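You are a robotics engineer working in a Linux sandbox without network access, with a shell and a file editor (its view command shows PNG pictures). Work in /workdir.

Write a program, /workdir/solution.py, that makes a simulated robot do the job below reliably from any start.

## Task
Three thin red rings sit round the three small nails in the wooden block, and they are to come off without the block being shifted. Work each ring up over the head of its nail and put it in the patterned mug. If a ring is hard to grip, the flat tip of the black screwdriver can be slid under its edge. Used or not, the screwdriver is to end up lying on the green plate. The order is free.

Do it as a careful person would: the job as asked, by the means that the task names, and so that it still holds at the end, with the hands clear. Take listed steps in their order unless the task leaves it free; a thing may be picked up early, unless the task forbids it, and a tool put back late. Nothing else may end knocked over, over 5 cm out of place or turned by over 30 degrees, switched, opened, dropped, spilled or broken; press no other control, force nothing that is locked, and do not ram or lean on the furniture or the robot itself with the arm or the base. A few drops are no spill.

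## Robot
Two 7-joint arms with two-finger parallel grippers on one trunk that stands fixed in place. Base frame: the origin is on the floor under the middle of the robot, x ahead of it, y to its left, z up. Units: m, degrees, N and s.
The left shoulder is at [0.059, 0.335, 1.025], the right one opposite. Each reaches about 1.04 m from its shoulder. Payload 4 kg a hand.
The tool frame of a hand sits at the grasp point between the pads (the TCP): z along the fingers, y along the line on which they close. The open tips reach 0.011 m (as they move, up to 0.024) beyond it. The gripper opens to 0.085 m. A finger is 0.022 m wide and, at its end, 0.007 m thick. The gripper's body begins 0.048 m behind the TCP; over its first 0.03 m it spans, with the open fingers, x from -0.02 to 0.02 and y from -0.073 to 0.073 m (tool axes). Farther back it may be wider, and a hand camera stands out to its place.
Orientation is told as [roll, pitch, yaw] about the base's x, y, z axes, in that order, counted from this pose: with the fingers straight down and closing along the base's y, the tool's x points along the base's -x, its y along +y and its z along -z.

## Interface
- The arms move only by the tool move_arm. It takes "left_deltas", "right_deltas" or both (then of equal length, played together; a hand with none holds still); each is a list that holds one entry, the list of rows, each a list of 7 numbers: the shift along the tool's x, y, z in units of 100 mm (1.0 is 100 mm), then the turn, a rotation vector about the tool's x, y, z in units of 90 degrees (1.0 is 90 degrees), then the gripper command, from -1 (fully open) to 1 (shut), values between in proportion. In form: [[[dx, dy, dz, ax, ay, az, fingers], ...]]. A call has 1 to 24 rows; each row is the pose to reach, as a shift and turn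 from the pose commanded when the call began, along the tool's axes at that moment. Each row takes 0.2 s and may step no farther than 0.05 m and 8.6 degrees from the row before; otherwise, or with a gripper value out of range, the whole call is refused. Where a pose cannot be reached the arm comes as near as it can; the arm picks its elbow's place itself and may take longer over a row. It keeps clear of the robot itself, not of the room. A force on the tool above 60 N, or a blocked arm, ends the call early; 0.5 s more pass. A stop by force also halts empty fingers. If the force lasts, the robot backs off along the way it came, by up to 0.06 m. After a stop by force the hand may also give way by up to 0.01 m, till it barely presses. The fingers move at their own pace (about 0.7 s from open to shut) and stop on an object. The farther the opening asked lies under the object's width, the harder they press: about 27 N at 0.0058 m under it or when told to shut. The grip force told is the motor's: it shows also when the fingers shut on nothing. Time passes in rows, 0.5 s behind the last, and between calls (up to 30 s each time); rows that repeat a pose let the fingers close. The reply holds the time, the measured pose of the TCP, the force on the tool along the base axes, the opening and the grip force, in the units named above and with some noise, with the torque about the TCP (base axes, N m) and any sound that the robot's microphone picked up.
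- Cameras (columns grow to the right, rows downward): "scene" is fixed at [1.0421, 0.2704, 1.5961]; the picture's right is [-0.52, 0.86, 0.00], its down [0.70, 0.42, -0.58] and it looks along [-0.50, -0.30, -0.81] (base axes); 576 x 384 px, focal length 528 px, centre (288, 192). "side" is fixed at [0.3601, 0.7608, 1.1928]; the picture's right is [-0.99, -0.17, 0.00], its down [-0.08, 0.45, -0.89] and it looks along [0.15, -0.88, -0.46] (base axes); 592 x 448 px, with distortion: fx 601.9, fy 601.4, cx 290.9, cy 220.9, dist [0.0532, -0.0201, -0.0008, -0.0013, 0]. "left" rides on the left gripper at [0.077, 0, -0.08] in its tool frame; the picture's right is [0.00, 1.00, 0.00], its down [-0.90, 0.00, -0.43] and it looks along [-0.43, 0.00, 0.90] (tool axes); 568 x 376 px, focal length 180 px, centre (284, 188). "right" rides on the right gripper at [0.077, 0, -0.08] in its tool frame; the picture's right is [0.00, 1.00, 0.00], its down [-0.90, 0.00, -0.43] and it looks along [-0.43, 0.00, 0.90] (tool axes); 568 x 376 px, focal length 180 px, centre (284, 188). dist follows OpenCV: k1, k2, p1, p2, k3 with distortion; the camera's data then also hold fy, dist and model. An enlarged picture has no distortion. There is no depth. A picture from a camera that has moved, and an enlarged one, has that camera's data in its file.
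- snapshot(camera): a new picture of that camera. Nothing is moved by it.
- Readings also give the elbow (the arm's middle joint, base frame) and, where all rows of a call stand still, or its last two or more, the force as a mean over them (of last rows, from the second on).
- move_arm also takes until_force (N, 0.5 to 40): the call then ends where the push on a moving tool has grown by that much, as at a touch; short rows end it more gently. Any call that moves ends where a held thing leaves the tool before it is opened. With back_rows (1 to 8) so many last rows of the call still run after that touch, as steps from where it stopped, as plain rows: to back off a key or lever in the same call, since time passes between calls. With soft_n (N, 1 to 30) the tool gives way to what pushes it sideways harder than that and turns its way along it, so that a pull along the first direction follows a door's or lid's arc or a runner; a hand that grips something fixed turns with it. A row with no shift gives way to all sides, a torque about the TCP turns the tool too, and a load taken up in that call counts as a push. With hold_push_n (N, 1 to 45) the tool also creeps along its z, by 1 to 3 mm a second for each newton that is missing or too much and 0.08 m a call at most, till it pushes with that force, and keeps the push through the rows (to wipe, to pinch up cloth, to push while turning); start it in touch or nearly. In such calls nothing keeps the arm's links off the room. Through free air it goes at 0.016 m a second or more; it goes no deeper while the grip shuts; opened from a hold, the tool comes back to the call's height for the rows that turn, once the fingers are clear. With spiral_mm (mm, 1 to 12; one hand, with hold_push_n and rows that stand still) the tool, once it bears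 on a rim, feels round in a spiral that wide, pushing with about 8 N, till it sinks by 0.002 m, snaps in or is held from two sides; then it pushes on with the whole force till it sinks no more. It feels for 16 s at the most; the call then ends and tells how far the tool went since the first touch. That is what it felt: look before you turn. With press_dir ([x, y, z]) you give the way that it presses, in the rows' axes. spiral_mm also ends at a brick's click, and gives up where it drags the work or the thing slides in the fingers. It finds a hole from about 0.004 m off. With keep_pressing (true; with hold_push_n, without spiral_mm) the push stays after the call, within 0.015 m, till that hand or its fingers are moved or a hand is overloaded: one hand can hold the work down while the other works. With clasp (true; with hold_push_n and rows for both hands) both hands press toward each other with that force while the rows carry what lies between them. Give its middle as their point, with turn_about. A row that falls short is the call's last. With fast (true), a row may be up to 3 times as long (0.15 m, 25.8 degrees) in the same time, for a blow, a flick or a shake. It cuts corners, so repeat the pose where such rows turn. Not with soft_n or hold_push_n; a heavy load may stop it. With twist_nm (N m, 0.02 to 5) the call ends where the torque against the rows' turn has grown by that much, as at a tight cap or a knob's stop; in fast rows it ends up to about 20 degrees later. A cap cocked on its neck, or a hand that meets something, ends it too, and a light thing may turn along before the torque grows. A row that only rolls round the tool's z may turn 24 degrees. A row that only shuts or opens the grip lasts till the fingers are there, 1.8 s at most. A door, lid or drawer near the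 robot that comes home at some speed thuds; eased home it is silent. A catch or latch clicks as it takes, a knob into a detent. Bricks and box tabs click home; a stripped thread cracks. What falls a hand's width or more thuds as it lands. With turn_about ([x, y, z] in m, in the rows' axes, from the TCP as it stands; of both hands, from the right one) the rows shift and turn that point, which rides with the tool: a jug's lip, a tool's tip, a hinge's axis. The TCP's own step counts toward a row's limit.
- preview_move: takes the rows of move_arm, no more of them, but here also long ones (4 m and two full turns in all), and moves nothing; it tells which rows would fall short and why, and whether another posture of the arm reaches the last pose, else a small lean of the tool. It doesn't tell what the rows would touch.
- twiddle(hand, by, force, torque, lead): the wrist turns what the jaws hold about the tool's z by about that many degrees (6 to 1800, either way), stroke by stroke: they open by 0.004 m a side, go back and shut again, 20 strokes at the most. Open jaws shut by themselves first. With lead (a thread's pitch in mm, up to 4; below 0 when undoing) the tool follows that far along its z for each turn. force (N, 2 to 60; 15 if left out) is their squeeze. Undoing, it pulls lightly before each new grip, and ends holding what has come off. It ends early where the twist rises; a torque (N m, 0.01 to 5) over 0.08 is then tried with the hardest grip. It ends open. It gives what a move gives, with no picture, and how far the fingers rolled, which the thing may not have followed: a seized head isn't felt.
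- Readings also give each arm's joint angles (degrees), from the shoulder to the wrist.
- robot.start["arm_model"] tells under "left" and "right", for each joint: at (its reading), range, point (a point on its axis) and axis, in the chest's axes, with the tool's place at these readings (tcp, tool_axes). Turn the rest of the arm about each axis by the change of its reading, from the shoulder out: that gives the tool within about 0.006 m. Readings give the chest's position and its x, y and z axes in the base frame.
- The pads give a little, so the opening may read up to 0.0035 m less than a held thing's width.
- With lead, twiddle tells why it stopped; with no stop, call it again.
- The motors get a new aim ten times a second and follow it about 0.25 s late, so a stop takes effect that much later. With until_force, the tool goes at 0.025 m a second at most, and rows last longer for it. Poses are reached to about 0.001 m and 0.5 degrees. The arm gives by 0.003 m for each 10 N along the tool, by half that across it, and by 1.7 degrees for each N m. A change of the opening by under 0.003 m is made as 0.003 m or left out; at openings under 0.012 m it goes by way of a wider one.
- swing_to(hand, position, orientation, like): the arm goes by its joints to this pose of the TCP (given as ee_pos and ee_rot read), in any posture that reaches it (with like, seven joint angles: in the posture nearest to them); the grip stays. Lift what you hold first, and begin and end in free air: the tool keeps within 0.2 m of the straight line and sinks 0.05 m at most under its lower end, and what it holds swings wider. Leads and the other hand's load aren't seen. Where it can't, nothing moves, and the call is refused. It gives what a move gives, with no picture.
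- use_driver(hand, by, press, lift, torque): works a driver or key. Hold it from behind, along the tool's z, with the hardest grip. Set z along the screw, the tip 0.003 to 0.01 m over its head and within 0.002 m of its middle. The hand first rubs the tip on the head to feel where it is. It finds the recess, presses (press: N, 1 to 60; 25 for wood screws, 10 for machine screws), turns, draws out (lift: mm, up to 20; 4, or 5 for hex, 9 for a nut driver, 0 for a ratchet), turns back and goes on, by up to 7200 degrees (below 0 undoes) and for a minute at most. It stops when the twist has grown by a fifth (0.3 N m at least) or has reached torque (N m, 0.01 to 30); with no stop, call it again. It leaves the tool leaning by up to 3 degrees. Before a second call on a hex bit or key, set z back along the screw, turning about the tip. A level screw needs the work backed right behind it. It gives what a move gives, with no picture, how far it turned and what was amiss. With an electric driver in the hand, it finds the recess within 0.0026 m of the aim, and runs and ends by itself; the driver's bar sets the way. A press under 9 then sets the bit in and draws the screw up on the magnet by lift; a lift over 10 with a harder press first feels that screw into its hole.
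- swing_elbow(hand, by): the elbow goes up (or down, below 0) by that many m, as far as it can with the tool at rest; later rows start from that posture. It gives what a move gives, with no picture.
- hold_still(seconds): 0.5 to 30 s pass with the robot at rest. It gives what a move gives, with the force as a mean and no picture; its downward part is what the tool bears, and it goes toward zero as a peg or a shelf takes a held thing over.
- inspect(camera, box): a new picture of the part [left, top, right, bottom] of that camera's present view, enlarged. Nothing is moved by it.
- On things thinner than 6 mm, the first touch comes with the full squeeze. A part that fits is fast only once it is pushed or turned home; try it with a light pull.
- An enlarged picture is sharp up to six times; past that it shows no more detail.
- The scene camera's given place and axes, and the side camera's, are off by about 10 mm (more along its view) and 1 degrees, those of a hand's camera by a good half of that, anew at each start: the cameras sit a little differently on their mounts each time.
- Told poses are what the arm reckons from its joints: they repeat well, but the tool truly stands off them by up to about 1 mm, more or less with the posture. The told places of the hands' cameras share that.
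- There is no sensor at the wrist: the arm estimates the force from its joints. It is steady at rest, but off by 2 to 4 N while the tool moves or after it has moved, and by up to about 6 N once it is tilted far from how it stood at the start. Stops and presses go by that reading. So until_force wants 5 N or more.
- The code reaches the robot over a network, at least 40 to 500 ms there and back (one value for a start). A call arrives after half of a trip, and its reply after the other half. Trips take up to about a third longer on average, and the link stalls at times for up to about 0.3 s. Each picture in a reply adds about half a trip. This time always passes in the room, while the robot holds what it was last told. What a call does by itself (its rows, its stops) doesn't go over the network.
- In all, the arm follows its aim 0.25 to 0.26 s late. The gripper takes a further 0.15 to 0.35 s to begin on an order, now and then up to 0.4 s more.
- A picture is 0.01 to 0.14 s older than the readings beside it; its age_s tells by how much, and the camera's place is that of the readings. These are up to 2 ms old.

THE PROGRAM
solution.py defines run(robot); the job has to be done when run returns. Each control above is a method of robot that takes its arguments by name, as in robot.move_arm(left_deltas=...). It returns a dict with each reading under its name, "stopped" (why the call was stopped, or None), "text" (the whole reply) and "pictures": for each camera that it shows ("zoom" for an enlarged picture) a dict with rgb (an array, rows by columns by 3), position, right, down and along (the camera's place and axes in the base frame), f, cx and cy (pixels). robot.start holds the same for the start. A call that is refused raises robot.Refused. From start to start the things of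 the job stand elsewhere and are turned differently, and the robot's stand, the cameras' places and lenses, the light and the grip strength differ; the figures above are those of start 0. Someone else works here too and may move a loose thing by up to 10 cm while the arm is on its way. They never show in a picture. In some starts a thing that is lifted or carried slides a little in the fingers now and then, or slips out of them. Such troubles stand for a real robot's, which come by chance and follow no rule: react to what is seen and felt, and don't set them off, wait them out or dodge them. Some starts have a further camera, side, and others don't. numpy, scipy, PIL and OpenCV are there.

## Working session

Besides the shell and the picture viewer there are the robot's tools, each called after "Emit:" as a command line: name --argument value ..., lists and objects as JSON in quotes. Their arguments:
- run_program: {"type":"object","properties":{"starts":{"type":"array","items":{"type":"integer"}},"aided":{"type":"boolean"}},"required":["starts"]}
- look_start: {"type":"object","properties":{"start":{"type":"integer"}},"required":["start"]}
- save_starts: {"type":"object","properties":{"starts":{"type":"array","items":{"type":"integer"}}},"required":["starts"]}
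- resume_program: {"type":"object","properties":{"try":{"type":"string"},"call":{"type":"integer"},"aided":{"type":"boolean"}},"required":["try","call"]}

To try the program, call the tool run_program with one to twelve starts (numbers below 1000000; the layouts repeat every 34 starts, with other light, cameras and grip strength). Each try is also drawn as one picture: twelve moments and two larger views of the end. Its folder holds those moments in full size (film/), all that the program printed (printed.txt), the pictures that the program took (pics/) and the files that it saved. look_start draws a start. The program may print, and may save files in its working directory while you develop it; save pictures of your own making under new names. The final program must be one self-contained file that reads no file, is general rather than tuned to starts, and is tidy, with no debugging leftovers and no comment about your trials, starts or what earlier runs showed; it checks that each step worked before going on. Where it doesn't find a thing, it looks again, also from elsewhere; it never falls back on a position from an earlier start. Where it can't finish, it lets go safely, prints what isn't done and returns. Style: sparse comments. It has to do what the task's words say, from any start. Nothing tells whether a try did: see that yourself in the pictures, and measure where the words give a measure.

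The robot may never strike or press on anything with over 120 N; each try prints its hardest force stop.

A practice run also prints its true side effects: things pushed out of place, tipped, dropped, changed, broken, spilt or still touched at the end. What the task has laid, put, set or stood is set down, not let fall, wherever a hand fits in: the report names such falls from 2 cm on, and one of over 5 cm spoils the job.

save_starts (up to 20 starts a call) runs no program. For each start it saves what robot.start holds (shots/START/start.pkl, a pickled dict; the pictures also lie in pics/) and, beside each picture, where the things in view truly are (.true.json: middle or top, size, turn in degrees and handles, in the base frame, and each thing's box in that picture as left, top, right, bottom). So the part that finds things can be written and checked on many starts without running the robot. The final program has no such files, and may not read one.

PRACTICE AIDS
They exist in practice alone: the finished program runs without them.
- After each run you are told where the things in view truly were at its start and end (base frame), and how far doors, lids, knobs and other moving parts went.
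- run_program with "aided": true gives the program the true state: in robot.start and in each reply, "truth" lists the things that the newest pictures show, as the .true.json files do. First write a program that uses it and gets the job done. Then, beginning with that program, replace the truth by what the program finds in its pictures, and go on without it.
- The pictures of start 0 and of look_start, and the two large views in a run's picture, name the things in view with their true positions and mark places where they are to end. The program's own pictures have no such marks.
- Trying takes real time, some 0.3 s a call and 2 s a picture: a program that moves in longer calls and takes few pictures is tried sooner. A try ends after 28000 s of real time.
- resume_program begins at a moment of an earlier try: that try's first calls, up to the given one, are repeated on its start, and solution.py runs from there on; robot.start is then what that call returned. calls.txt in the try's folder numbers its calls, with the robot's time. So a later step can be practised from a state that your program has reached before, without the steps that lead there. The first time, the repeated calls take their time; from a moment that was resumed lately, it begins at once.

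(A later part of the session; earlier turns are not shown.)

```bash
cd /workdir && wc -l src/*.py && cat build.sh ed.py && cat src/a_head.py src/b_vision.py
```

```text
  151 src/a_head.py
  355 src/b_vision.py
  148 src/c_arm.py
  203 src/d_bench.py
  395 src/e_job.py
   96 src/z_dev.py
 1348 total
#!/bin/bash
cd /workdir
cat src/a_head.py src/b_vision.py src/c_arm.py src/d_bench.py src/e_job.py > solution.py
[ "$1" = dev ] && cat src/z_dev.py >> solution.py
python -c "import solution" && wc -l solution.py
def sub(path, *pairs):
    s=open(path).read()
    for a,b in pairs:
        assert s.count(a)==1,(path,a,s.count(a))
        s=s.replace(a,b)
    open(path,'w').write(s)
def between(path,a,b,new):
    s=open(path).read(); i=s.index(a); j=s.index(b,i) if b else len(s)
    open(path,'w').write(s[:i]+new+s[j:])
A,B,C,D,J,Z=['src/'+n+'.py' for n in 'a_head b_vision c_arm d_bench e_job z_dev'.split()]
"""Lay the screwdriver on the plate, and lift the three rings off their nails into the mug."""
import heapq
from collections import namedtuple
from contextlib import suppress
from functools import partial
from itertools import combinations, islice, product

import cv2
import numpy as np
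from numpy.linalg import norm
from scipy.ndimage import gaussian_filter
from scipy.optimize import least_squares
from scipy.spatial import ConvexHull
from scipy.spatial.transform import Rotation

# Sizes of the things, in metres. Angles are in degrees throughout.
RING_R, RING_H = 0.0125, 0.0035
NAIL_H, HEAD_R, NAIL_PITCH = 0.0235, 0.0042, 0.08
BLOCK_L, BLOCK_W, BLOCK_H = 0.26, 0.089, 0.089
MUG_R, MUG_BORE, MUG_H = 0.034, 0.0308, 0.081
PLATE_R, PLATE_H = 0.115, 0.022
PLATE_PROFILE = ([0.058, 0.075, PLATE_R], [0.006, 0.016, PLATE_H])
# The screwdriver's origin is the place where it is gripped; its x runs toward the tip.
HANDLE_R, DRIVER_MIDDLE, DRIVER_TIP = 0.0158, 0.06, 0.167
HANDLE_PROFILE = ([-0.047, -0.04, -0.01, 0.02, 0.037, 0.05, 0.058],
                  [0.009, 0.0145, HANDLE_R, 0.0145, 0.0112, 0.012, 0.008])

MAX_OPENING, WRIST_LENGTH, WRIST_RANGE, ROLL_RANGE = 0.085, 0.31, (0.24, 0.72), 165
RING_OPEN, RING_GRIP, RING_RELEASE, RING_RIDE = 0.036, 0.020, 0.029, 0.0013
DRIVER_OPEN, DRIVER_OFFSET, DRIVER_REST = 0.046, 0.048, 0.029
UP = np.array([0.0, 0.0, 1.0])
DOWN = np.diag([-1.0, 1.0, -1.0])

Pose = namedtuple("Pose", "p R")
Outline = namedtuple("Outline", "points normals thickness")
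Fit = namedtuple("Fit", "p yaw growth support", defaults=(0.0, 0.0, 0.0))
Kind = namedtuple("Kind", "name height radius scores find")


class Setback(Exception):
    """A step did not work; it may be tried again."""


class NoWay(Setback):
    """The arm in use cannot get there."""


def turn(yaw=0.0, pitch=0.0, roll=0.0):
    return Rotation.from_euler("xyz", [roll, pitch, yaw], degrees=True).as_matrix()


def tilt(lean):
    return Rotation.from_rotvec([lean[1], -lean[0], 0.0], degrees=True).as_matrix()


def facing(stance):
    """The hand's orientation for a stance: its yaw, and the fingers' lean toward x and y."""
    return tilt(stance[1:]) @ turn(stance[0]) @ DOWN


def stance_of(R):
    level = norm(R[:2, 2])
    lean = R[:2, 2] * np.degrees(np.arctan2(level, -R[2, 2])) / max(level, 1e-9)
    return np.append(heading(-tilt(lean).T @ R[:, 0]), lean)


def angle_between(a, b):
    return np.degrees(np.arccos(np.clip((np.trace(a.T @ b) - 1) / 2, -1.0, 1.0)))


def wrap(angle):
    return (angle + 180.0) % 360.0 - 180.0


def heading(v):
    return np.degrees(np.arctan2(v[1], v[0]))


def at_height(p, z):
    return np.array([p[0], p[1], z])


def apart(a, b):
    return norm(np.subtract(a, b)[..., :2], axis=-1)


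def shifted(pose, by):
    return Pose(pose.p + by, pose.R)


def raised_to(pose, z):
    return Pose(at_height(pose.p, z), pose.R)


def backed(pose, by):
    return shifted(pose, -by * pose.R[:, 2])


def backed_to(pose, z):
    return backed(pose, (pose.p[2] - z) / pose.R[2, 2])


def placed(points, pose):
    return points @ pose.R.T + pose.p


def spokes(n):
    a = np.arange(n) * 2 * np.pi / n
    return np.stack([np.cos(a), np.sin(a), np.zeros(n)], axis=1)


def box_points(low, high, n=3):
    return np.array(list(product(*(np.linspace(a, b, n) for a, b in zip(low, high)))))


def tip_reach(opening):
    """How far the fingertips stand beyond the TCP; they swing forward as they close."""
    return np.sqrt(0.0575 ** 2 - (0.037 - (MAX_OPENING - opening) / 2) ** 2) - 0.033


def hand_parts(opening):
    """Surface points of the hand in its tool frame, as a list of convex parts."""
    tip, gap = tip_reach(opening), opening / 2
    # Sections through a finger: z, inner y, outer y, half width.
    pad = [(tip, gap, gap + 0.007, 0.011), (tip - 0.004, gap, gap + 0.014, 0.011),
           (tip - 0.036, gap, gap + 0.015, 0.011)]
    links = [(tip - 0.037, gap + 0.005, gap + 0.024, 0.014), (tip - 0.051, gap, gap + 0.032, 0.019),
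             (-0.075, 0.01, 0.068, 0.02)]
    parts = []
    for sections, side in product((pad, links), (-1, 1)):
        levels = np.vstack([np.linspace(a, b, 2 + int((a[0] - b[0]) / 0.007))
                            for a, b in zip(sections, sections[1:])])
        parts.append(np.array([(x, side * y, z) for z, inner, outer, half in levels
                               for x in (-half, 0, half) for y in (inner, outer)]))
    parts.append(box_points((-0.02, -0.03, -0.075), (0.02, 0.03, -0.048)))
    return parts


def hand_points(opening):
    wrist = [0.047 * spokes(12) - z * UP for z in np.arange(0.08, 0.36, 0.03)]
    cameras = [box_points((0.06, -0.018, -0.12), (0.102, 0.018, -0.074)),
               box_points((0.04, -0.047, -0.19), (0.088, 0.047, -0.14)),
               box_points((-0.068, -0.022, -0.14), (-0.04, 0.022, -0.085))]
    return np.vstack(hand_parts(opening) + wrist + cameras)


def driver_points(slide):
    """Surface points of a screwdriver that may have slid this far along itself."""
    girth = spokes(8)[:, [2, 0, 1]]
    return np.vstack([girth * np.interp(x, *HANDLE_PROFILE, right=0.004) + [x, 0, 0]
                      for x in np.linspace(HANDLE_PROFILE[0][0] - slide, DRIVER_TIP + slide, 26)])


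class View:
    """A picture with its camera; `fix` (shift, rotation vector) corrects the told camera pose."""

    def __init__(self, picture, fix=None, hand=()):
        self.picture = picture
        self.f = picture["f"]
        self.centre = np.array([picture["cx"], picture["cy"]]) - 0.5
        self.eye, self.axes = camera_pose(picture, np.zeros(6) if fix is None else fix)
        rgb = np.asarray(picture["rgb"], np.float32)
        r, g, b = cv2.split(np.log(cv2.GaussianBlur(rgb, (0, 0), 0.7) + 8))
        self.light = (r + g + b) / 3
        self.red = np.minimum(r - 2 * g + b, r - g - 0.2)
        self.green = g - r
        self.grey = b - r
        self.black = 4.5 * self.grey - 5 * self.green - self.light
        self.hidden = np.zeros(r.shape, np.uint8)
        for part in hand:
            corners = np.clip(self.project(part), -2e4, 2e4).astype(np.int32)
            cv2.fillConvexPoly(self.hidden, cv2.convexHull(corners), 1)

    def project(self, points):
        local = (points - self.eye) @ self.axes
        return self.centre + self.f * local[..., :2] / np.maximum(local[..., 2:], 1e-3)

    def ray(self, pixel):
        return np.append((pixel - self.centre) / self.f, 1.0)

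    def onto(self, pixel, z):
        return hit_level(self.eye, self.axes @ self.ray(pixel), z)

    def grain(self, point):
        """The size of a pixel at this point."""
        return max((point - self.eye) @ self.axes[:, 2], 0.02) / self.f

    def sample(self, field, points, blur=0.0):
        """A field's values at a 2-D array of points; NaN where they are not in sight."""
        sigma = min(blur / self.grain(points.reshape(-1, 3).mean(axis=0)), 4.0)
        if sigma > 0.4:
            field = cv2.GaussianBlur(field, (0, 0), sigma)
        field = np.where(self.hidden, np.nan, field).astype(np.float32)
        return cv2.remap(field, self.project(points).astype(np.float32), None, cv2.INTER_LINEAR,
                         borderMode=cv2.BORDER_CONSTANT, borderValue=np.nan)

    def red_blobs(self):
        """Centre and width, in pixels, of each red patch."""
        mask = ((self.red > 0.08) & (self.hidden == 0)).astype(np.uint8)
        mask = cv2.morphologyEx(mask, cv2.MORPH_CLOSE, np.ones((3, 3), np.uint8))
        blobs = []
        for contour in cv2.findContours(mask, cv2.RETR_EXTERNAL, cv2.CHAIN_APPROX_NONE)[0]:
            centre, radius = cv2.minEnclosingCircle(contour)
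            if len(contour) >= 8:
                blobs.append((np.array(centre), 2 * radius + 1))
        return blobs


def camera_pose(picture, fix):
    axes = np.column_stack([picture["right"], picture["down"], picture["along"]])
    eye = np.asarray(picture["position"]) + axes @ fix[:3]
    return eye, axes @ Rotation.from_rotvec(fix[3:]).as_matrix()


def hit_level(eye, direction, z):
    return eye + direction * (z - eye[2]) / min(direction[2], -1e-3)


def circle(radius, n=32, thickness=0.0):
    return Outline(radius * spokes(n), spokes(n), thickness)


def block_outline():
    normals = np.repeat(spokes(4).round(), [6, 14, 6, 14], axis=0)
    along = np.concatenate([np.linspace(-0.9, 0.9, n) for n in (6, 14, 6, 14)])
    points = normals + np.cross(UP, normals) * along[:, None]
    return Outline(points * [BLOCK_L / 2, BLOCK_W / 2, 0], normals, BLOCK_H)


class Grid:
    """A level patch of a view, on which the contrast between pairs of offsets is scored."""

    def __init__(self, view, field, centre, half, margin, step):
        self.step, self.pad = step, int(np.ceil(margin / step)) + 1
        n = int(np.ceil(half / step))
        ticks = np.arange(-n - self.pad, n + self.pad + 1) * step
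        x, y = np.meshgrid(ticks, ticks, indexing="ij")
        points = centre + np.stack([x, y, 0 * x], axis=-1)
        self.values = view.sample(field, points, blur=step / 2)
        self.points = points[self.pad:-self.pad, self.pad:-self.pad]

    def at(self, offset):
        i, j = np.rint(offset[:2] / self.step).astype(int) + self.pad
        return self.values[i:i + len(self.points), j:j + len(self.points)]

    def contrast(self, high, low, full, either_way=False):
        """Mean of high minus low, with `full` contrast counting 1 and unseen pairs 0."""
        total = 0.0
        for a, b in zip(high, low):
            d = np.clip((self.at(a) - self.at(b)) / full, -1, 1)
            total = total + np.where(d == d, np.abs(d) if either_way else d, 0)
        return total / len(high)

    def edge(self, outline, gap, full, yaw=0.0):
        inner, outer = ((outline.points + d * outline.normals) @ turn(yaw).T for d in (-gap, gap))
        return self.contrast(inner, outer, full)

    def best(self, score):
        index = np.unravel_index(np.argmax(score), score.shape)
        return self.points[index], score[index]


def fit_outline(view, field, outline, p, reach, least, yaw=0.0):
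    """Snap an outline to the edge where the field falls off outward by at least `least`."""
    p = np.array(p, float)
    step = max(reach / 12, view.grain(p) / 2)
    growth = 0.0
    for shrink in (1.0, 1.0, 0.6):
        n = max(int(reach * shrink / step), 3) + 3
        arms, normals = outline.points @ turn(yaw).T, outline.normals @ turn(yaw).T
        # The far half of a slab's silhouette is its top edge, the near half its foot.
        lift = np.outer(np.sign(np.sum(normals * (p + arms - view.eye), axis=1)) * outline.thickness / 2, UP)
        steps = np.arange(-n, n + 1) * step
        rays = (p + arms + lift)[:, None] + normals[:, None] * (growth + steps)[:, None]
        values = view.sample(field, rays, blur=step / 2)
        fall = np.nan_to_num(values[:, :-4] - values[:, 4:])
        peak = np.clip(fall.argmax(axis=1), 1, fall.shape[1] - 2)
        before, top, after = (fall[np.arange(len(fall)), peak + k] for k in (-1, 0, 1))
        between = np.clip((after - before) / np.maximum(4 * top - 2 * (before + after), 1e-6), -1, 1)
        offsets = growth + steps[peak + 2] + between * step
        seen = (top > least) & (before != 0) & (after != 0)
        if seen.sum() < 8:
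            return Fit(p, yaw, growth, 0.0)
        lever = np.cross(arms, normals)[:, 2]
        design = np.column_stack([normals[:, :2], lever / 0.05, np.ones(len(arms))])
        tolerance = max(reach / 6, view.grain(p))
        weights = seen.astype(float)
        for scale in (4, 2, 1, 1, 0.5, 0.5):
            lhs = design.T * weights
            change = np.linalg.solve(lhs @ design + np.diag([0.01, 0.01, 0.01, 1]), lhs @ offsets)
            misfit = offsets - design @ change
            weights = seen / (1 + (misfit / (scale * tolerance)) ** 2) ** 2
        p[:2] += change[:2]
        yaw += np.degrees(change[2] / 0.05)
        growth = change[3]
    return Fit(p, yaw, growth, np.mean(seen & (np.abs(misfit) < tolerance)))


def edge_directions(view, *patch):
    """A grid of complex numbers: twice the angle of the local slope, with a size near 1 at a sharp edge."""
    power, square = 0.04 ** 2, 0j
    for field in (view.light, 2 * view.green, 2 * view.grey):
        grid = Grid(view, field, *patch)
        dx, dy = np.gradient(grid.values)
        slope = np.nan_to_num(dx + 1j * dy)
        power, square = power + np.abs(slope) ** 2, square + slope ** 2
    grid.values = (gaussian_filter(square, 0.8) / gaussian_filter(power, 0.8)).astype(np.complex64)
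    return grid


def edge_along(edges, points, yaw):
    """How well edges at these offsets run in the direction `yaw`; negative where they run across it."""
    return -(sum(map(edges.at, points)) * np.complex64(np.exp(-2j * np.radians(yaw)))).real / len(points)


def line(x, y, yaw):
    return np.column_stack(np.broadcast_arrays(x, y, 0.0)) @ turn(yaw).T


def find_ring_row(view):
    """Three evenly spaced rings in a level line; their known spacing gives the distance."""
    best, row = 0.08, None
    for trio in combinations(sorted(view.red_blobs(), key=lambda b: -b[1])[:20], 3):
        rays = np.array([view.onto(pixel, view.eye[2] - 1) - view.eye for pixel, _ in trio])
        order = np.argsort(norm(rays - rays.mean(axis=0), axis=1))[[1, 0, 2]]
        rays, widths = rays[order], np.array([width for _, width in trio])[order]
        length = max(norm(rays[2] - rays[0]), 1e-6)
        points = view.eye + rays * 2 * NAIL_PITCH / length
        sizes = widths * [view.grain(p) for p in points] / (2 * RING_R)
        error = norm(rays[1] - (rays[0] + rays[2]) / 2) / length
        if error < best and 0.6 < sizes.min() and sizes.max() < 1.6:
            best, row = error, points
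    return row


def find_ring(view, near, search):
    step = max(0.0006, search / 40)
    grid = Grid(view, view.red, near, search, RING_R + 0.004, step)
    score = grid.edge(circle(RING_R, 24), 0.0025, 0.5) - 0.1 * apart(grid.points, near) / search
    fit = fit_outline(view, view.red, circle(RING_R, 40, RING_H), grid.best(score)[0], 0.003, 0.08)
    return fit._replace(yaw=None) if fit.support > 0.45 and abs(fit.growth) < 0.003 else None


def find_cocked_ring(view, near, search):
    """From above, a ring that hangs or leans on the nail at `near` is a red streak; the yaw points off the nail."""
    grid = Grid(view, view.red, near + UP * (NAIL_H - 0.007), search + RING_R, 0, 0.0005)
    points = grid.points[grid.at(np.zeros(2)) > 0.08]
    if len(points) < 200:
        return None
    axes = np.linalg.eigh(np.cov(points.T))[1]
    low, high = np.percentile(points @ axes, [0.5, 99.5], axis=0)
    _, width, length = (high - low) / (2 * RING_R)
    if not 0.8 < length < 1.35:
        return None
    p = at_height(axes @ (low + high) / 2, near[2] + RING_H / 2)
    return Fit(p, heading(axes[:, 1] * (axes[:, 1] @ (p - near))) if width < 0.85 * length else None)


def find_nail_head(view, near, search):
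    grid = Grid(view, view.grey, near, search, HEAD_R + 0.002, 0.0004)
    p, score = grid.best(grid.edge(circle(HEAD_R, 24), 0.0012, 0.4))
    fit = fit_outline(view, view.grey, circle(HEAD_R, 24, 0.001), p, 0.0015, 0.08)
    return fit.p if score > 0.35 and fit.support > 0.5 and abs(fit.growth) < 0.001 else None


def block_scores(view, near, search, step):
    grid = Grid(view, -view.grey, near, search, 0.16, step)
    return grid, np.max([grid.edge(block_outline(), 0.012, 0.4, yaw) for yaw in range(0, 180, 6)], axis=0)


def find_block(view, near, search):
    grid = Grid(view, -view.grey, near, search, 0.16, 0.004)
    p, _, yaw = max((grid.best(grid.edge(block_outline(), 0.012, 0.4, yaw)) + (yaw,)
                     for yaw in range(0, 180, 4)), key=lambda found: found[1])
    fit = fit_outline(view, -view.grey, block_outline(), p - UP * BLOCK_H / 2, 0.018, 0.12, yaw)
    good = fit.support > 0.5 and abs(fit.growth) < 0.004
    return fit._replace(p=at_height(fit.p, near[2])) if good else None


def plate_scores(view, near, search, step):
    grid = Grid(view, view.green, near, search, PLATE_R + 0.01, step)
    return grid, grid.edge(circle(PLATE_R), 0.008, 0.2)


def find_plate(view, near, search):
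    grid, score = plate_scores(view, near, search, 0.004)
    fit = fit_outline(view, view.green, circle(PLATE_R, 60), grid.best(score)[0], 0.012, 0.05)
    return fit if fit.support > 0.35 and abs(fit.growth) < 0.007 else None


def mug_scores(view, near, search, step):
    grid = Grid(view, view.light, near, search, MUG_R + 0.008, step)
    rim = spokes(24) * (MUG_R + MUG_BORE) / 2
    score = 0.6 * grid.contrast(rim, spokes(24) * 0.025, 0.3)
    score += 0.2 * grid.contrast(rim, spokes(24) * 0.012, 0.6)
    score += 0.2 * grid.contrast(rim, spokes(24) * (MUG_R + 0.005), 0.15)
    return grid, score


def rim_scores(view, near, search, step):
    edges = edge_directions(view, near, search, MUG_R, step)
    return edges, sum(edges.at(radius * spoke) * np.complex64(complex(spoke[0], -spoke[1]) ** 2)
                      for spoke in spokes(48) for radius in (MUG_BORE, MUG_R)).real / 96


def find_mug(view, near, search, least=0.3):
    grid, hollow = mug_scores(view, near, search, 0.0015)
    p, _ = grid.best(hollow + rim_scores(view, near, search, 0.0015)[1])
    grid, rim = rim_scores(view, p, 0.004, 0.0005)
    p, support = grid.best(rim)
    return Fit(p, support=support) if support > least else None


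def find_mug_handle(view, mouth):
    """The heading of a pale bar with sharp sides that stands off the mug's wall, if it is plain to see."""
    patch = mouth - 0.012 * UP, 0, 0.07, 0.001
    edges, pale = edge_directions(view, *patch), Grid(view, view.light + 3 * view.grey, *patch)
    along, scores = np.linspace(0.042, 0.056, 6), {}
    for yaw in range(0, 360, 3):
        sharp = [edge_along(edges, line(along, y, yaw), yaw) for y in (-0.006, 0.006)]
        body = [pale.contrast(line(along, 0, yaw), line(along, y, yaw), 0.3) for y in (-0.014, 0.014)]
        scores[yaw] = np.min(sharp) + np.min(body)
    yaw = max(scores, key=scores.get)
    return yaw if scores[yaw] > 0.9 else None


def driver_matches(view, near, search, step, yaws):
    """For each yaw, the score of a black handle with sharp sides and butt, and a thin shaft in line."""
    patch = near, search, DRIVER_TIP, step
    edges, black = edge_directions(view, *patch), Grid(view, view.black, *patch)
    on_handle, on_shaft = np.linspace(-0.036, 0.05, 9), np.linspace(0.068, 0.158, 8)
    for yaw in yaws:
        row, straight = partial(line, yaw=yaw), partial(edge_along, edges, yaw=yaw)
        # Seen at a slant, a round thing covers more of the level plane.
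        slant = np.abs((near - view.eye) @ turn(yaw)) / (view.eye - near)[2]
        sides = np.hypot(1, slant[1]) * np.array([-1, 1])
        handle = [straight(row(on_handle, side * np.interp(on_handle, *HANDLE_PROFILE))) for side in sides]
        shaft = [straight(row(on_shaft, side * 0.0028)) for side in sides]
        butt = -straight(row(HANDLE_PROFILE[0][0] - 0.009 * slant[0], [-0.006, 0, 0.006]))
        body = [black.contrast(row(on_handle[:7:2], side * 0.009), row(on_handle[:7:2], side * 0.022), 0.5)
                for side in sides]
        neck = [black.contrast(row([0.04, 0.052], 0), row([0.072, 0.085], side * 0.011), 0.5) for side in sides]
        border = black.contrast(row(on_shaft[1::2], -0.008), row(on_shaft[1::2], 0.008), 0.8, True)
        yield edges, (0.25 * np.minimum(*handle) + 0.3 * np.minimum(*shaft) + 0.14 * butt
                      + 0.06 * sum(body) + 0.19 * np.minimum(*neck) - 0.12 * border)


def driver_scores(view, near, search, step):
    grids, scores = zip(*driver_matches(view, near, search, step, range(0, 360, 6)))
    return grids[0], np.max(scores, axis=0)


def find_driver(view, near, search):
    p, yaw = near, 0.0
    for reach, step, turns in ((search, 0.002, np.arange(-180, 180, 3)), (0.015, 0.001, np.arange(-4, 4.5, 0.5))):
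        found = [grid.best(score) for grid, score in driver_matches(view, p, reach, step, yaw + turns)]
        index = np.argmax([score for _, score in found])
        (p, score), yaw = found[index], yaw + turns[index]
    from_above = apart(view.eye, p) < 0.9 * (view.eye - p)[2]
    return Fit(p, yaw, 0.0, score) if score > 0.58 and from_above else None


def driver_slide(view, grip, yaw):
    """How far a gripped screwdriver lies, along itself, from where it is taken to be."""
    grid, score = next(driver_matches(view, grip, 0.1, 0.002, [yaw]))
    aside = np.abs((grid.points - grip) @ turn(yaw)[:, 1]) > 0.006
    return apart(grid.best(score - aside)[0], grip)


BLOCK = Kind("block", BLOCK_H, 0.15, block_scores, find_block)
PLATE = Kind("plate", PLATE_H, PLATE_R, plate_scores, find_plate)
MUG = Kind("mug", MUG_H, MUG_R, mug_scores, find_mug)
DRIVER = Kind("screwdriver", HANDLE_R, DRIVER_TIP, driver_scores, find_driver)


def likely_places(kind, views, near, search=0.48, count=3):
    """Where several views agree on a thing, best first."""
    step, total = 0.004, 0.0
    for view in views:
        grid, score = kind.scores(view, near, search, step)
        score = np.maximum(score, 0).astype(np.float32) ** 2
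        total = total + cv2.dilate(score, np.ones((7, 7), np.uint8))
    total = cv2.GaussianBlur(total, (0, 0), 2) / (1 + (apart(grid.points, near) / 0.35) ** 2)
    places = []
    for _ in range(count):
        places.append(grid.best(total)[0])
        total[apart(grid.points, places[-1]) < 0.07] = 0
    return places


def solve_mount(sightings, rings):
    """The correction to a hand camera's pose, and the rings' places, from (view, pixel, ring) triples."""
    def places(x):
        return np.column_stack([x[7:].reshape(-1, 2), np.full(len(rings), x[6])])

    def residuals(x):
        points = places(x)
        misses = [x[:6] / 0.012, [(apart(points[0], points[2]) - 2 * NAIL_PITCH) / 0.001]]
        for view, pixel, index in sightings:
            eye, axes = camera_pose(view.picture, x[:6])
            local = (points[index] - eye) @ axes
            misses.append((local - view.ray(pixel) * local[2])[:2] / 0.0004)
        return np.concatenate(misses)

    result = least_squares(residuals, np.r_[np.zeros(6), rings[0, 2], rings[:, :2].ravel()], x_scale=0.01)
    return result.x[:6], places(result.x), 0.0004 * np.abs(result.fun[7:]).max()
```

```bash
cd /workdir && cat src/c_arm.py src/d_bench.py
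```

```text
class Arm:
    def __init__(self, robot, name):
        self.robot, self.name = robot, name
        self.read(robot.start)
        model = robot.start["arm_model"][name]
        self.shoulder = np.add(robot.start["chest position"], model["point"][1])
        self.roll_sign = np.sign(model["axis"][6][2])
        self.lens = robot.start["pictures"][name]
        eye, axes = camera_pose(self.lens, np.zeros(6))
        self.mount = Pose((eye - self.pose.p) @ self.pose.R, self.pose.R.T @ axes)
        self.fix = None
        self.aim = self.pose
        self.opening = MAX_OPENING
        self.load = None
        self.held = None
        self.balks = 0

    def read(self, reply):
        R = turn(*reply[f"{self.name}_ee_rot"][::-1]) @ DOWN
        self.pose = Pose(np.array(reply[f"{self.name}_ee_pos"]), R)
        self.width = reply[f"{self.name}_grip_width"]
        self.roll = reply[f"{self.name}_joint angles"][6]
        self.elbow = np.array(reply[f"{self.name}_elbow"])
        return reply

    def body(self):
        """Surface points of the hand, and of the screwdriver if it is held, in the tool frame."""
        load = [placed(driver_points(0.02), self.held)] if self.load == DRIVER.name else []
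        return np.vstack([hand_points(self.width)] + load)

    def view(self, picture):
        hand = [placed(part, self.pose) for part in hand_parts(min(self.width, MAX_OPENING))]
        return View(picture, self.fix, hand)

    def look(self, centre=None, half=0.0):
        """The hand camera's whole view, or its enlargement of a level square about `centre`."""
        if centre is None:
            return self.view(self.robot.snapshot(camera=self.name)["pictures"][self.name])
        axes = self.pose.R @ self.mount.R
        told = dict(zip(("right", "down", "along"), axes.T), position=placed(self.mount.p, self.pose))
        pixels = View({**self.lens, **told}, self.fix).project(centre + half * spokes(16))
        size = np.array(self.lens["rgb"].shape[1::-1])
        low, high = np.clip(pixels.min(axis=0), 0, size), np.clip(pixels.max(axis=0), 0, size)
        extent = np.maximum(high - low, 64)
        low = np.clip((low + high - extent) / 2, 0, size - extent)
        box = [int(v) for v in np.append(low, low + extent)]
        return self.view(self.robot.inspect(camera=self.name, box=box)["pictures"]["zoom"])

    def wrist(self, pose):
        return backed(pose, WRIST_LENGTH).p - self.shoulder

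    def twist(self, pose):
        return stance_of(pose.R)[0] - heading(self.wrist(pose))

    def roll_at(self, pose):
        """Roughly where the last joint would stand at this pose."""
        return wrap(self.roll + self.roll_sign * (self.twist(pose) - self.twist(self.pose)))

    def effort(self, poses):
        """A cost for going through these poses; infinite if they lie farther out of range than the arm does now."""
        spans = np.array([norm(self.wrist(pose)) for pose in [self.pose] + poses])
        rolls = np.array([self.roll] + [self.roll_at(pose) for pose in poses])
        margins = np.array([np.minimum(spans - WRIST_RANGE[0], WRIST_RANGE[1] - spans) / 0.04,
                            (ROLL_RANGE - np.abs(rolls)) / 30])
        least = margins[:, 1:].min(axis=1)
        if np.any(least < np.minimum(margins[:, 0] - 0.1, 0)):
            return np.inf
        return np.abs(np.diff(rolls)).sum() / 200 + np.maximum(1 - least, 0).sum()

    def leg(self, a, b, step):
        """Small steps from a to b, turning the way round that the last joint allows."""
        start = stance_of(a.R)
        change = stance_of(b.R) - start
        swing = wrap(heading(self.wrist(b)) - heading(self.wrist(a)))
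        change[0] = self.roll_sign * (self.roll_at(b) - self.roll_at(a)) + swing
        n = int(max(norm(b.p - a.p) / step, norm(change) / 7)) + 1
        return [Pose(a.p + t * (b.p - a.p), facing(start + t * change)) for t in np.linspace(0, 1, n + 1)[1:]]

    def route(self, poses, step):
        """Small steps through the poses; a long leg bows outward rather than pass close to the shoulder."""
        steps = []
        for a, b in zip([self.pose] + poses, poses):
            leg = self.leg(a, b, step)
            via = min(leg, key=lambda pose: norm(self.wrist(pose)))
            if apart(a.p, b.p) > 0.15 and norm(self.wrist(via)) < WRIST_RANGE[0]:
                outward = at_height(self.wrist(via), 0.0)
                via = shifted(via, outward * ((WRIST_RANGE[0] + 0.04) / norm(outward) - 1))
                leg = self.leg(a, via, step) + self.leg(via, b, step)
            steps += leg
        return steps

    def rows(self, poses):
        p, R = self.pose
        rows, last = [], np.zeros(3)
        for pose in poses:
            spin = Rotation.from_matrix(R.T @ pose.R).as_rotvec(degrees=True)
            # Past a half turn, the rotation vector has to keep its direction.
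            last = spin * (1 - 360 / norm(spin)) if norm(spin - last) > 180 else spin
            rows.append([*(pose.p - p) @ R * 10, *last / 90, 1 - 2 * self.opening / MAX_OPENING])
        return {f"{self.name}_deltas": [np.array(rows).tolist()]}

    def can_follow(self, poses):
        steps = self.route(poses, 0.03)
        reply = self.robot.preview_move(**self.rows(steps[::-(len(steps) // 24 + 1)][::-1]))
        return "every row is in reach" in reply["text"]

    def move(self, poses, step=0.04, guard=None):
        """Go through the poses. With a guard force, stop at a touch and tell whether there was one."""
        steps, self.aim = self.route(poses, step), poses[-1]
        options = {"until_force": guard} if guard else {}
        for first in range(0, len(steps), 23):
            reply = self.read(self.robot.move_arm(**self.rows(steps[first:first + 23]), **options))
            if guard and "as much as was asked" in (reply["stopped"] or ""):
                return True
            if reply["stopped"]:
                raise Setback(f"the {self.name} arm stopped: {reply['stopped']}")
            goal = steps[:first + 23][-1]
            if norm(goal.p - self.pose.p) > 0.006 or angle_between(goal.R, self.pose.R) > 2.5:
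                raise Setback(f"the {self.name} arm fell short")
        return False

    def feel(self, goal, step, guard, due=0.005):
        """Move to the goal and tell whether something was met. A touch before it is due has to repeat."""
        last = goal.p
        while self.move([goal], step, guard):
            if norm(self.pose.p - goal.p) < due or norm(self.pose.p - last) < 0.003:
                return True
            last = self.pose.p
        return False

    def raise_elbow(self):
        """Swing the elbow back up if it has drifted out to the side."""
        if abs((self.elbow - self.shoulder) @ turn(heading(self.wrist(self.pose)))[:, 1]) > 0.13:
            self.read(self.robot.swing_elbow(hand=self.name, by=0.3))

    def set_fingers(self, opening):
        self.opening = opening
        self.read(self.robot.move_arm(**self.rows([self.pose] * 3)))

    def grips(self):
        """Whether something keeps the fingers apart."""
        return self.width > max(self.opening + 0.0015, 0.015)

    def check_load(self):
        if self.load and not self.grips():
            raise Setback(f"the {self.load} slipped out of the fingers")


def disc_distance(points, centre, radius, top):
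    return np.hypot(np.maximum(apart(points, centre) - radius, 0), np.maximum(points[:, 2] - top, 0))


class Bench:
    """What is known of the things on the table, and the choice of hand poses among them."""

    def __init__(self):
        self.table = 0.0
        self.places = {}
        self.rings = []
        self.mug_handle = None
        self.mishaps = []

    @property
    def cruise(self):
        """A height of the TCP at which the hand passes over all the job's things."""
        return self.table + BLOCK_H + 0.078

    def set_block(self, rings):
        self.table = rings[0, 2] - RING_H / 2 - BLOCK_H
        self.places[BLOCK] = Fit(rings.mean(axis=0), heading(rings[2] - rings[0]))

    def spot(self, kind):
        p = self.places[kind].p
        return at_height(p, (self.ground(p) if kind is DRIVER else self.table) + kind.height)

    def frame(self, kind):
        return Pose(self.spot(kind), turn(self.places[kind].yaw))

    def nails(self):
        return placed(np.outer([-1, 0, 1], [NAIL_PITCH, 0, 0]), self.frame(BLOCK))

    def ground(self, p):
        return self.table + np.interp(apart(p, self.places[PLATE].p), *PLATE_PROFILE, right=0.0)

    def off_block(self, points):
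        top, R = self.frame(BLOCK)
        half = np.array([BLOCK_L, BLOCK_W, BLOCK_H]) / 2
        return norm(np.maximum(np.abs((points - top) @ R + half * UP) - half, 0), axis=-1)

    def ring_place(self, view, pixel):
        """Where a ring seen at this pixel lies: on the block, the plate or the table."""
        p = view.onto(pixel, self.table + BLOCK_H + RING_H / 2)
        if self.off_block(p) > RING_H:
            for _ in range(3):
                p = view.onto(pixel, self.ground(p) + RING_H / 2)
        return p

    def clearance(self, points, at_driver):
        points = points[points[:, 2] < self.cruise]
        mug, (grip, R) = self.spot(MUG), self.frame(DRIVER)
        handle = mug, MUG_R + 0.03
        if self.mug_handle is not None:
            handle = mug + (MUG_R + 0.015) * turn(self.mug_handle)[:, 0], 0.015
        gaps = [self.off_block(points), disc_distance(points, mug, MUG_R, mug[2]),
                disc_distance(points, *handle, mug[2] - 0.01)]
        gaps += [disc_distance(points, nail, HEAD_R, nail[2] + NAIL_H) for nail in self.nails()]
        gaps += [disc_distance(points, ring.p, RING_R, ring.p[2] + RING_H) for ring in self.rings]
        over_plate = apart(points, self.places[PLATE].p) < PLATE_R + 0.003
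        if not at_driver:
            local = (points - grip) @ R
            along = np.clip(local[:, 0], HANDLE_PROFILE[0][0], DRIVER_TIP)
            gaps.append(norm(local - np.outer(along, [1, 0, 0]), axis=1)
                        - np.interp(along, *HANDLE_PROFILE, right=0.004))
        gaps.append(np.where(over_plate, points[:, 2] - self.ground(points), 1.0))
        return np.min(gaps, initial=1.0)

    def hides(self, point, eye):
        sight, mug = np.linspace(point, eye, 16)[2:], self.spot(MUG)
        return min(self.off_block(sight).min(), disc_distance(sight, mug, MUG_R, mug[2]).min()) < 0.008

    def overhang(self, arm, points):
        """A cost for reaching beyond the area spanned by the shoulder and the things: there may be a wall."""
        corners = [placed(block_outline().points, self.frame(BLOCK)), self.spot(MUG) + MUG_R * spokes(8),
                   self.spot(PLATE) + PLATE_R * spokes(16), arm.shoulder + 0.15 * spokes(6),
                   self.spot(DRIVER) + 0.05 * spokes(6)]
        sides = ConvexHull(np.vstack(corners)[:, :2]).equations
        return max(0, (points[:, :2] @ sides[:, :2].T + sides[:, 2]).max()) / 0.03

    def mistrust(self, poses):
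        """A cost for holding the hand as it was held when something went wrong at the same place."""
        return sum(max(0, 3 - angle_between(mishap.R, poses[-1].R) / 30) for mishap in self.mishaps
                   if min(apart(mishap.p, [pose.p for pose in poses[-2:]])) < 0.03)

    def transit(self, arm, poses):
        """Up, across and down to the first pose, then straight on through the others."""
        if apart(arm.pose.p, poses[0].p) < 0.03:
            return poses
        z = min(max(arm.pose.p[2], poses[0].p[2]), self.cruise)
        low = [pose for pose in (arm.pose, poses[0]) if pose.p[2] < z - 0.005]
        return [raised_to(pose, z) for pose in low] + poses

    def costs(self, arm, poses, body, at_driver):
        """The costs of a way, with those that are quick to reckon first."""
        yield arm.effort(poses)
        end = placed(body, poses[-1])
        yield 0.0 if self.clearance(end, at_driver) > 0.002 else np.inf
        yield self.overhang(arm, end) + self.mistrust(poses)
        yield sum(self.overhang(arm, backed(via, WRIST_LENGTH).p[None]) for via in poses[:-2])
        steps = arm.route(self.transit(arm, poses), 0.02)
        gap = self.clearance(np.vstack([placed(body, pose) for pose in steps]), at_driver)
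        yield max(0, 0.008 - gap) / 0.002 if gap > 0.002 else np.inf

    def choose(self, arm, options, body, at_driver=False):
        """Of (cost, poses) options, the best that the arm can follow with room around `body`."""
        queue = sorted((cost, i, poses, self.costs(arm, poses, body, at_driver or arm.load == DRIVER.name))
                       for i, (cost, poses) in enumerate(options))
        refused = []
        while queue and len(refused) < 12:
            cost, i, poses, costs = heapq.heappop(queue)
            if any(angle_between(R, poses[-1].R) < 10 for R in refused):
                continue
            more = next(costs, None)
            if more is None:
                if arm.can_follow(self.transit(arm, poses)):
                    return poses
                refused.append(poses[-1].R)
            elif np.isfinite(more):
                heapq.heappush(queue, (cost + more, i, poses, costs))
        raise NoWay(f"the {arm.name} arm has no clear way")

    def vantage(self, arm, point, z, stance=None, lead=0.045):
        """A pose at height z with the point ahead of the fingers, and by `lead` toward the camera's side."""
        options = []
        for option in product(range(-180, 180, 20), range(-32, 33, 8), range(-32, 33, 8)):
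            if norm(option[1:]) > 36:
                continue
            R = facing(option)
            off = np.subtract(option, option[:1] + (0, 0) if stance is None else stance)
            pose = backed_to(Pose(point - lead * R[:, 0], R), z)
            options.append((abs(wrap(off[0])) / 20 + norm(off[1:]) / 8, [pose]))
        return self.choose(arm, options, arm.body())

    def rest_plan(self, arm):
        """A pose high up in front of the arm's own shoulder."""
        options = [(abs(x - 0.33) / 0.05 + lean / 15,
                    [Pose(at_height(arm.shoulder + [x, 0, 0], self.table + 0.385), facing((yaw, lean, 0)))])
                   for x, yaw, lean in product((0.33, 0.39), range(-180, 180, 20), (0, 15))]
        return self.choose(arm, options, arm.body())

    def ring_plan(self, arm, ring):
        """Poses over a ring and just short of the surface under it, with both fingertips level."""
        fingers, options = hand_points(RING_OPEN), []
        yaws = self.places[BLOCK].yaw + np.arange(0, 360, 10)
        if ring.yaw is not None:
            yaws = ring.yaw + np.array([0, 180])
        for yaw, pitch in product(yaws, (-10, -6, -3, 0, 3, 6, 10, 15, 22)):
            R = turn(yaw, pitch) @ DOWN
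            if self.hides(ring.p, at_height(ring.p, self.cruise) + R @ arm.mount.p):
                continue
            lowest = (fingers @ R[2]).min()
            for along_pad in (0.0, -0.006, 0.006):
                pinch = R @ [along_pad, 0, tip_reach(RING_OPEN)]
                cost = abs(pitch) / 5 + abs(along_pad) / 0.004 + (pinch[2] - lowest) / 0.001
                ready = Pose(at_height(ring.p - pinch, ring.p[2] - RING_H / 2 + 0.008 - lowest), R)
                if pinch[2] - lowest < 0.0022:
                    options.append((cost, [raised_to(ready, self.cruise), ready]))
        return self.choose(arm, options, fingers)

    def mug_plan(self, arm):
        """Poses with the mug in full view, and with the fingertips just above its mouth."""
        mouth, options = self.spot(MUG), []
        for yaw, pitch in product(range(0, 360, 10), range(-8, 25, 4)):
            R = turn(yaw, pitch) @ DOWN
            centre = mouth - 0.006 * R[:, 2]
            hover = backed_to(Pose(centre - 0.014 * R[:, 0], R), self.cruise)
            options.append((abs(pitch) / 8, [hover, Pose(at_height(centre, mouth[2] + 0.038), R)]))
        return self.choose(arm, options, arm.body())

    def driver_plan(self, arm):
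        """Poses over the handle and astride it, the fingertips as deep as the table allows."""
        (grip, level), fingers, options = self.frame(DRIVER), hand_points(DRIVER_OPEN), []
        for flip, roll, pitch in product((0, 180), range(-30, 31, 3), range(-15, 51, 5)):
            R = level @ turn(flip, 0, roll) @ turn(0, pitch) @ DOWN
            pose = backed_to(Pose(grip, R), grip[2] - HANDLE_R + 0.0035 - (fingers @ R[2]).min())
            depth = tip_reach(2 * HANDLE_R) - norm(pose.p - grip)
            if depth > 0.001:
                cost = max(0, 0.012 - depth) / 0.003 + abs(roll) / 15 + abs(pitch) / 15
                options.append((cost, [backed_to(pose, self.cruise), pose]))
        return self.choose(arm, options, fingers, at_driver=True)

    def plate_plan(self, arm):
        """A low way round the block to the plate for the screwdriver in the hand."""
        held, along, options = arm.held, self.frame(BLOCK).R[:, 0], []
        for yaw, roll, pitch in product(range(0, 360, 15), range(-20, 21, 5), (0, -4)):
            R = turn(yaw, pitch, roll) @ held.R.T
            p = self.spot(PLATE) - DRIVER_OFFSET * turn(yaw)[:, 0]
            ready = Pose(at_height(p, self.table + DRIVER_REST + 0.014) - R @ held.p, R)
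            if not np.isfinite(arm.effort([ready])):
                continue
            for rise, share in ((0.026, 0.0), (0.026, 0.7), (0.026, 1.0), (0.06, 0.0), (0.115, 0.0)):
                hover = shifted(ready, rise * UP)
                corner = arm.pose.p + share * along * (along @ (hover.p - arm.pose.p))
                cost = abs(roll) / 8 + abs(pitch) / 4 + share / 2 + rise / 0.03
                options.append((cost, [Pose(at_height(corner, hover.p[2]), arm.pose.R), hover, ready]))
        return self.choose(arm, options, arm.body())

    def driver_on_plate(self):
        ends = placed(np.outer([-0.03, DRIVER_MIDDLE, DRIVER_TIP - 0.03], [1, 0, 0]), self.frame(DRIVER))
        return np.all(apart(ends, self.spot(PLATE)) < [PLATE_R, PLATE_R / 2, PLATE_R + 0.01])
```

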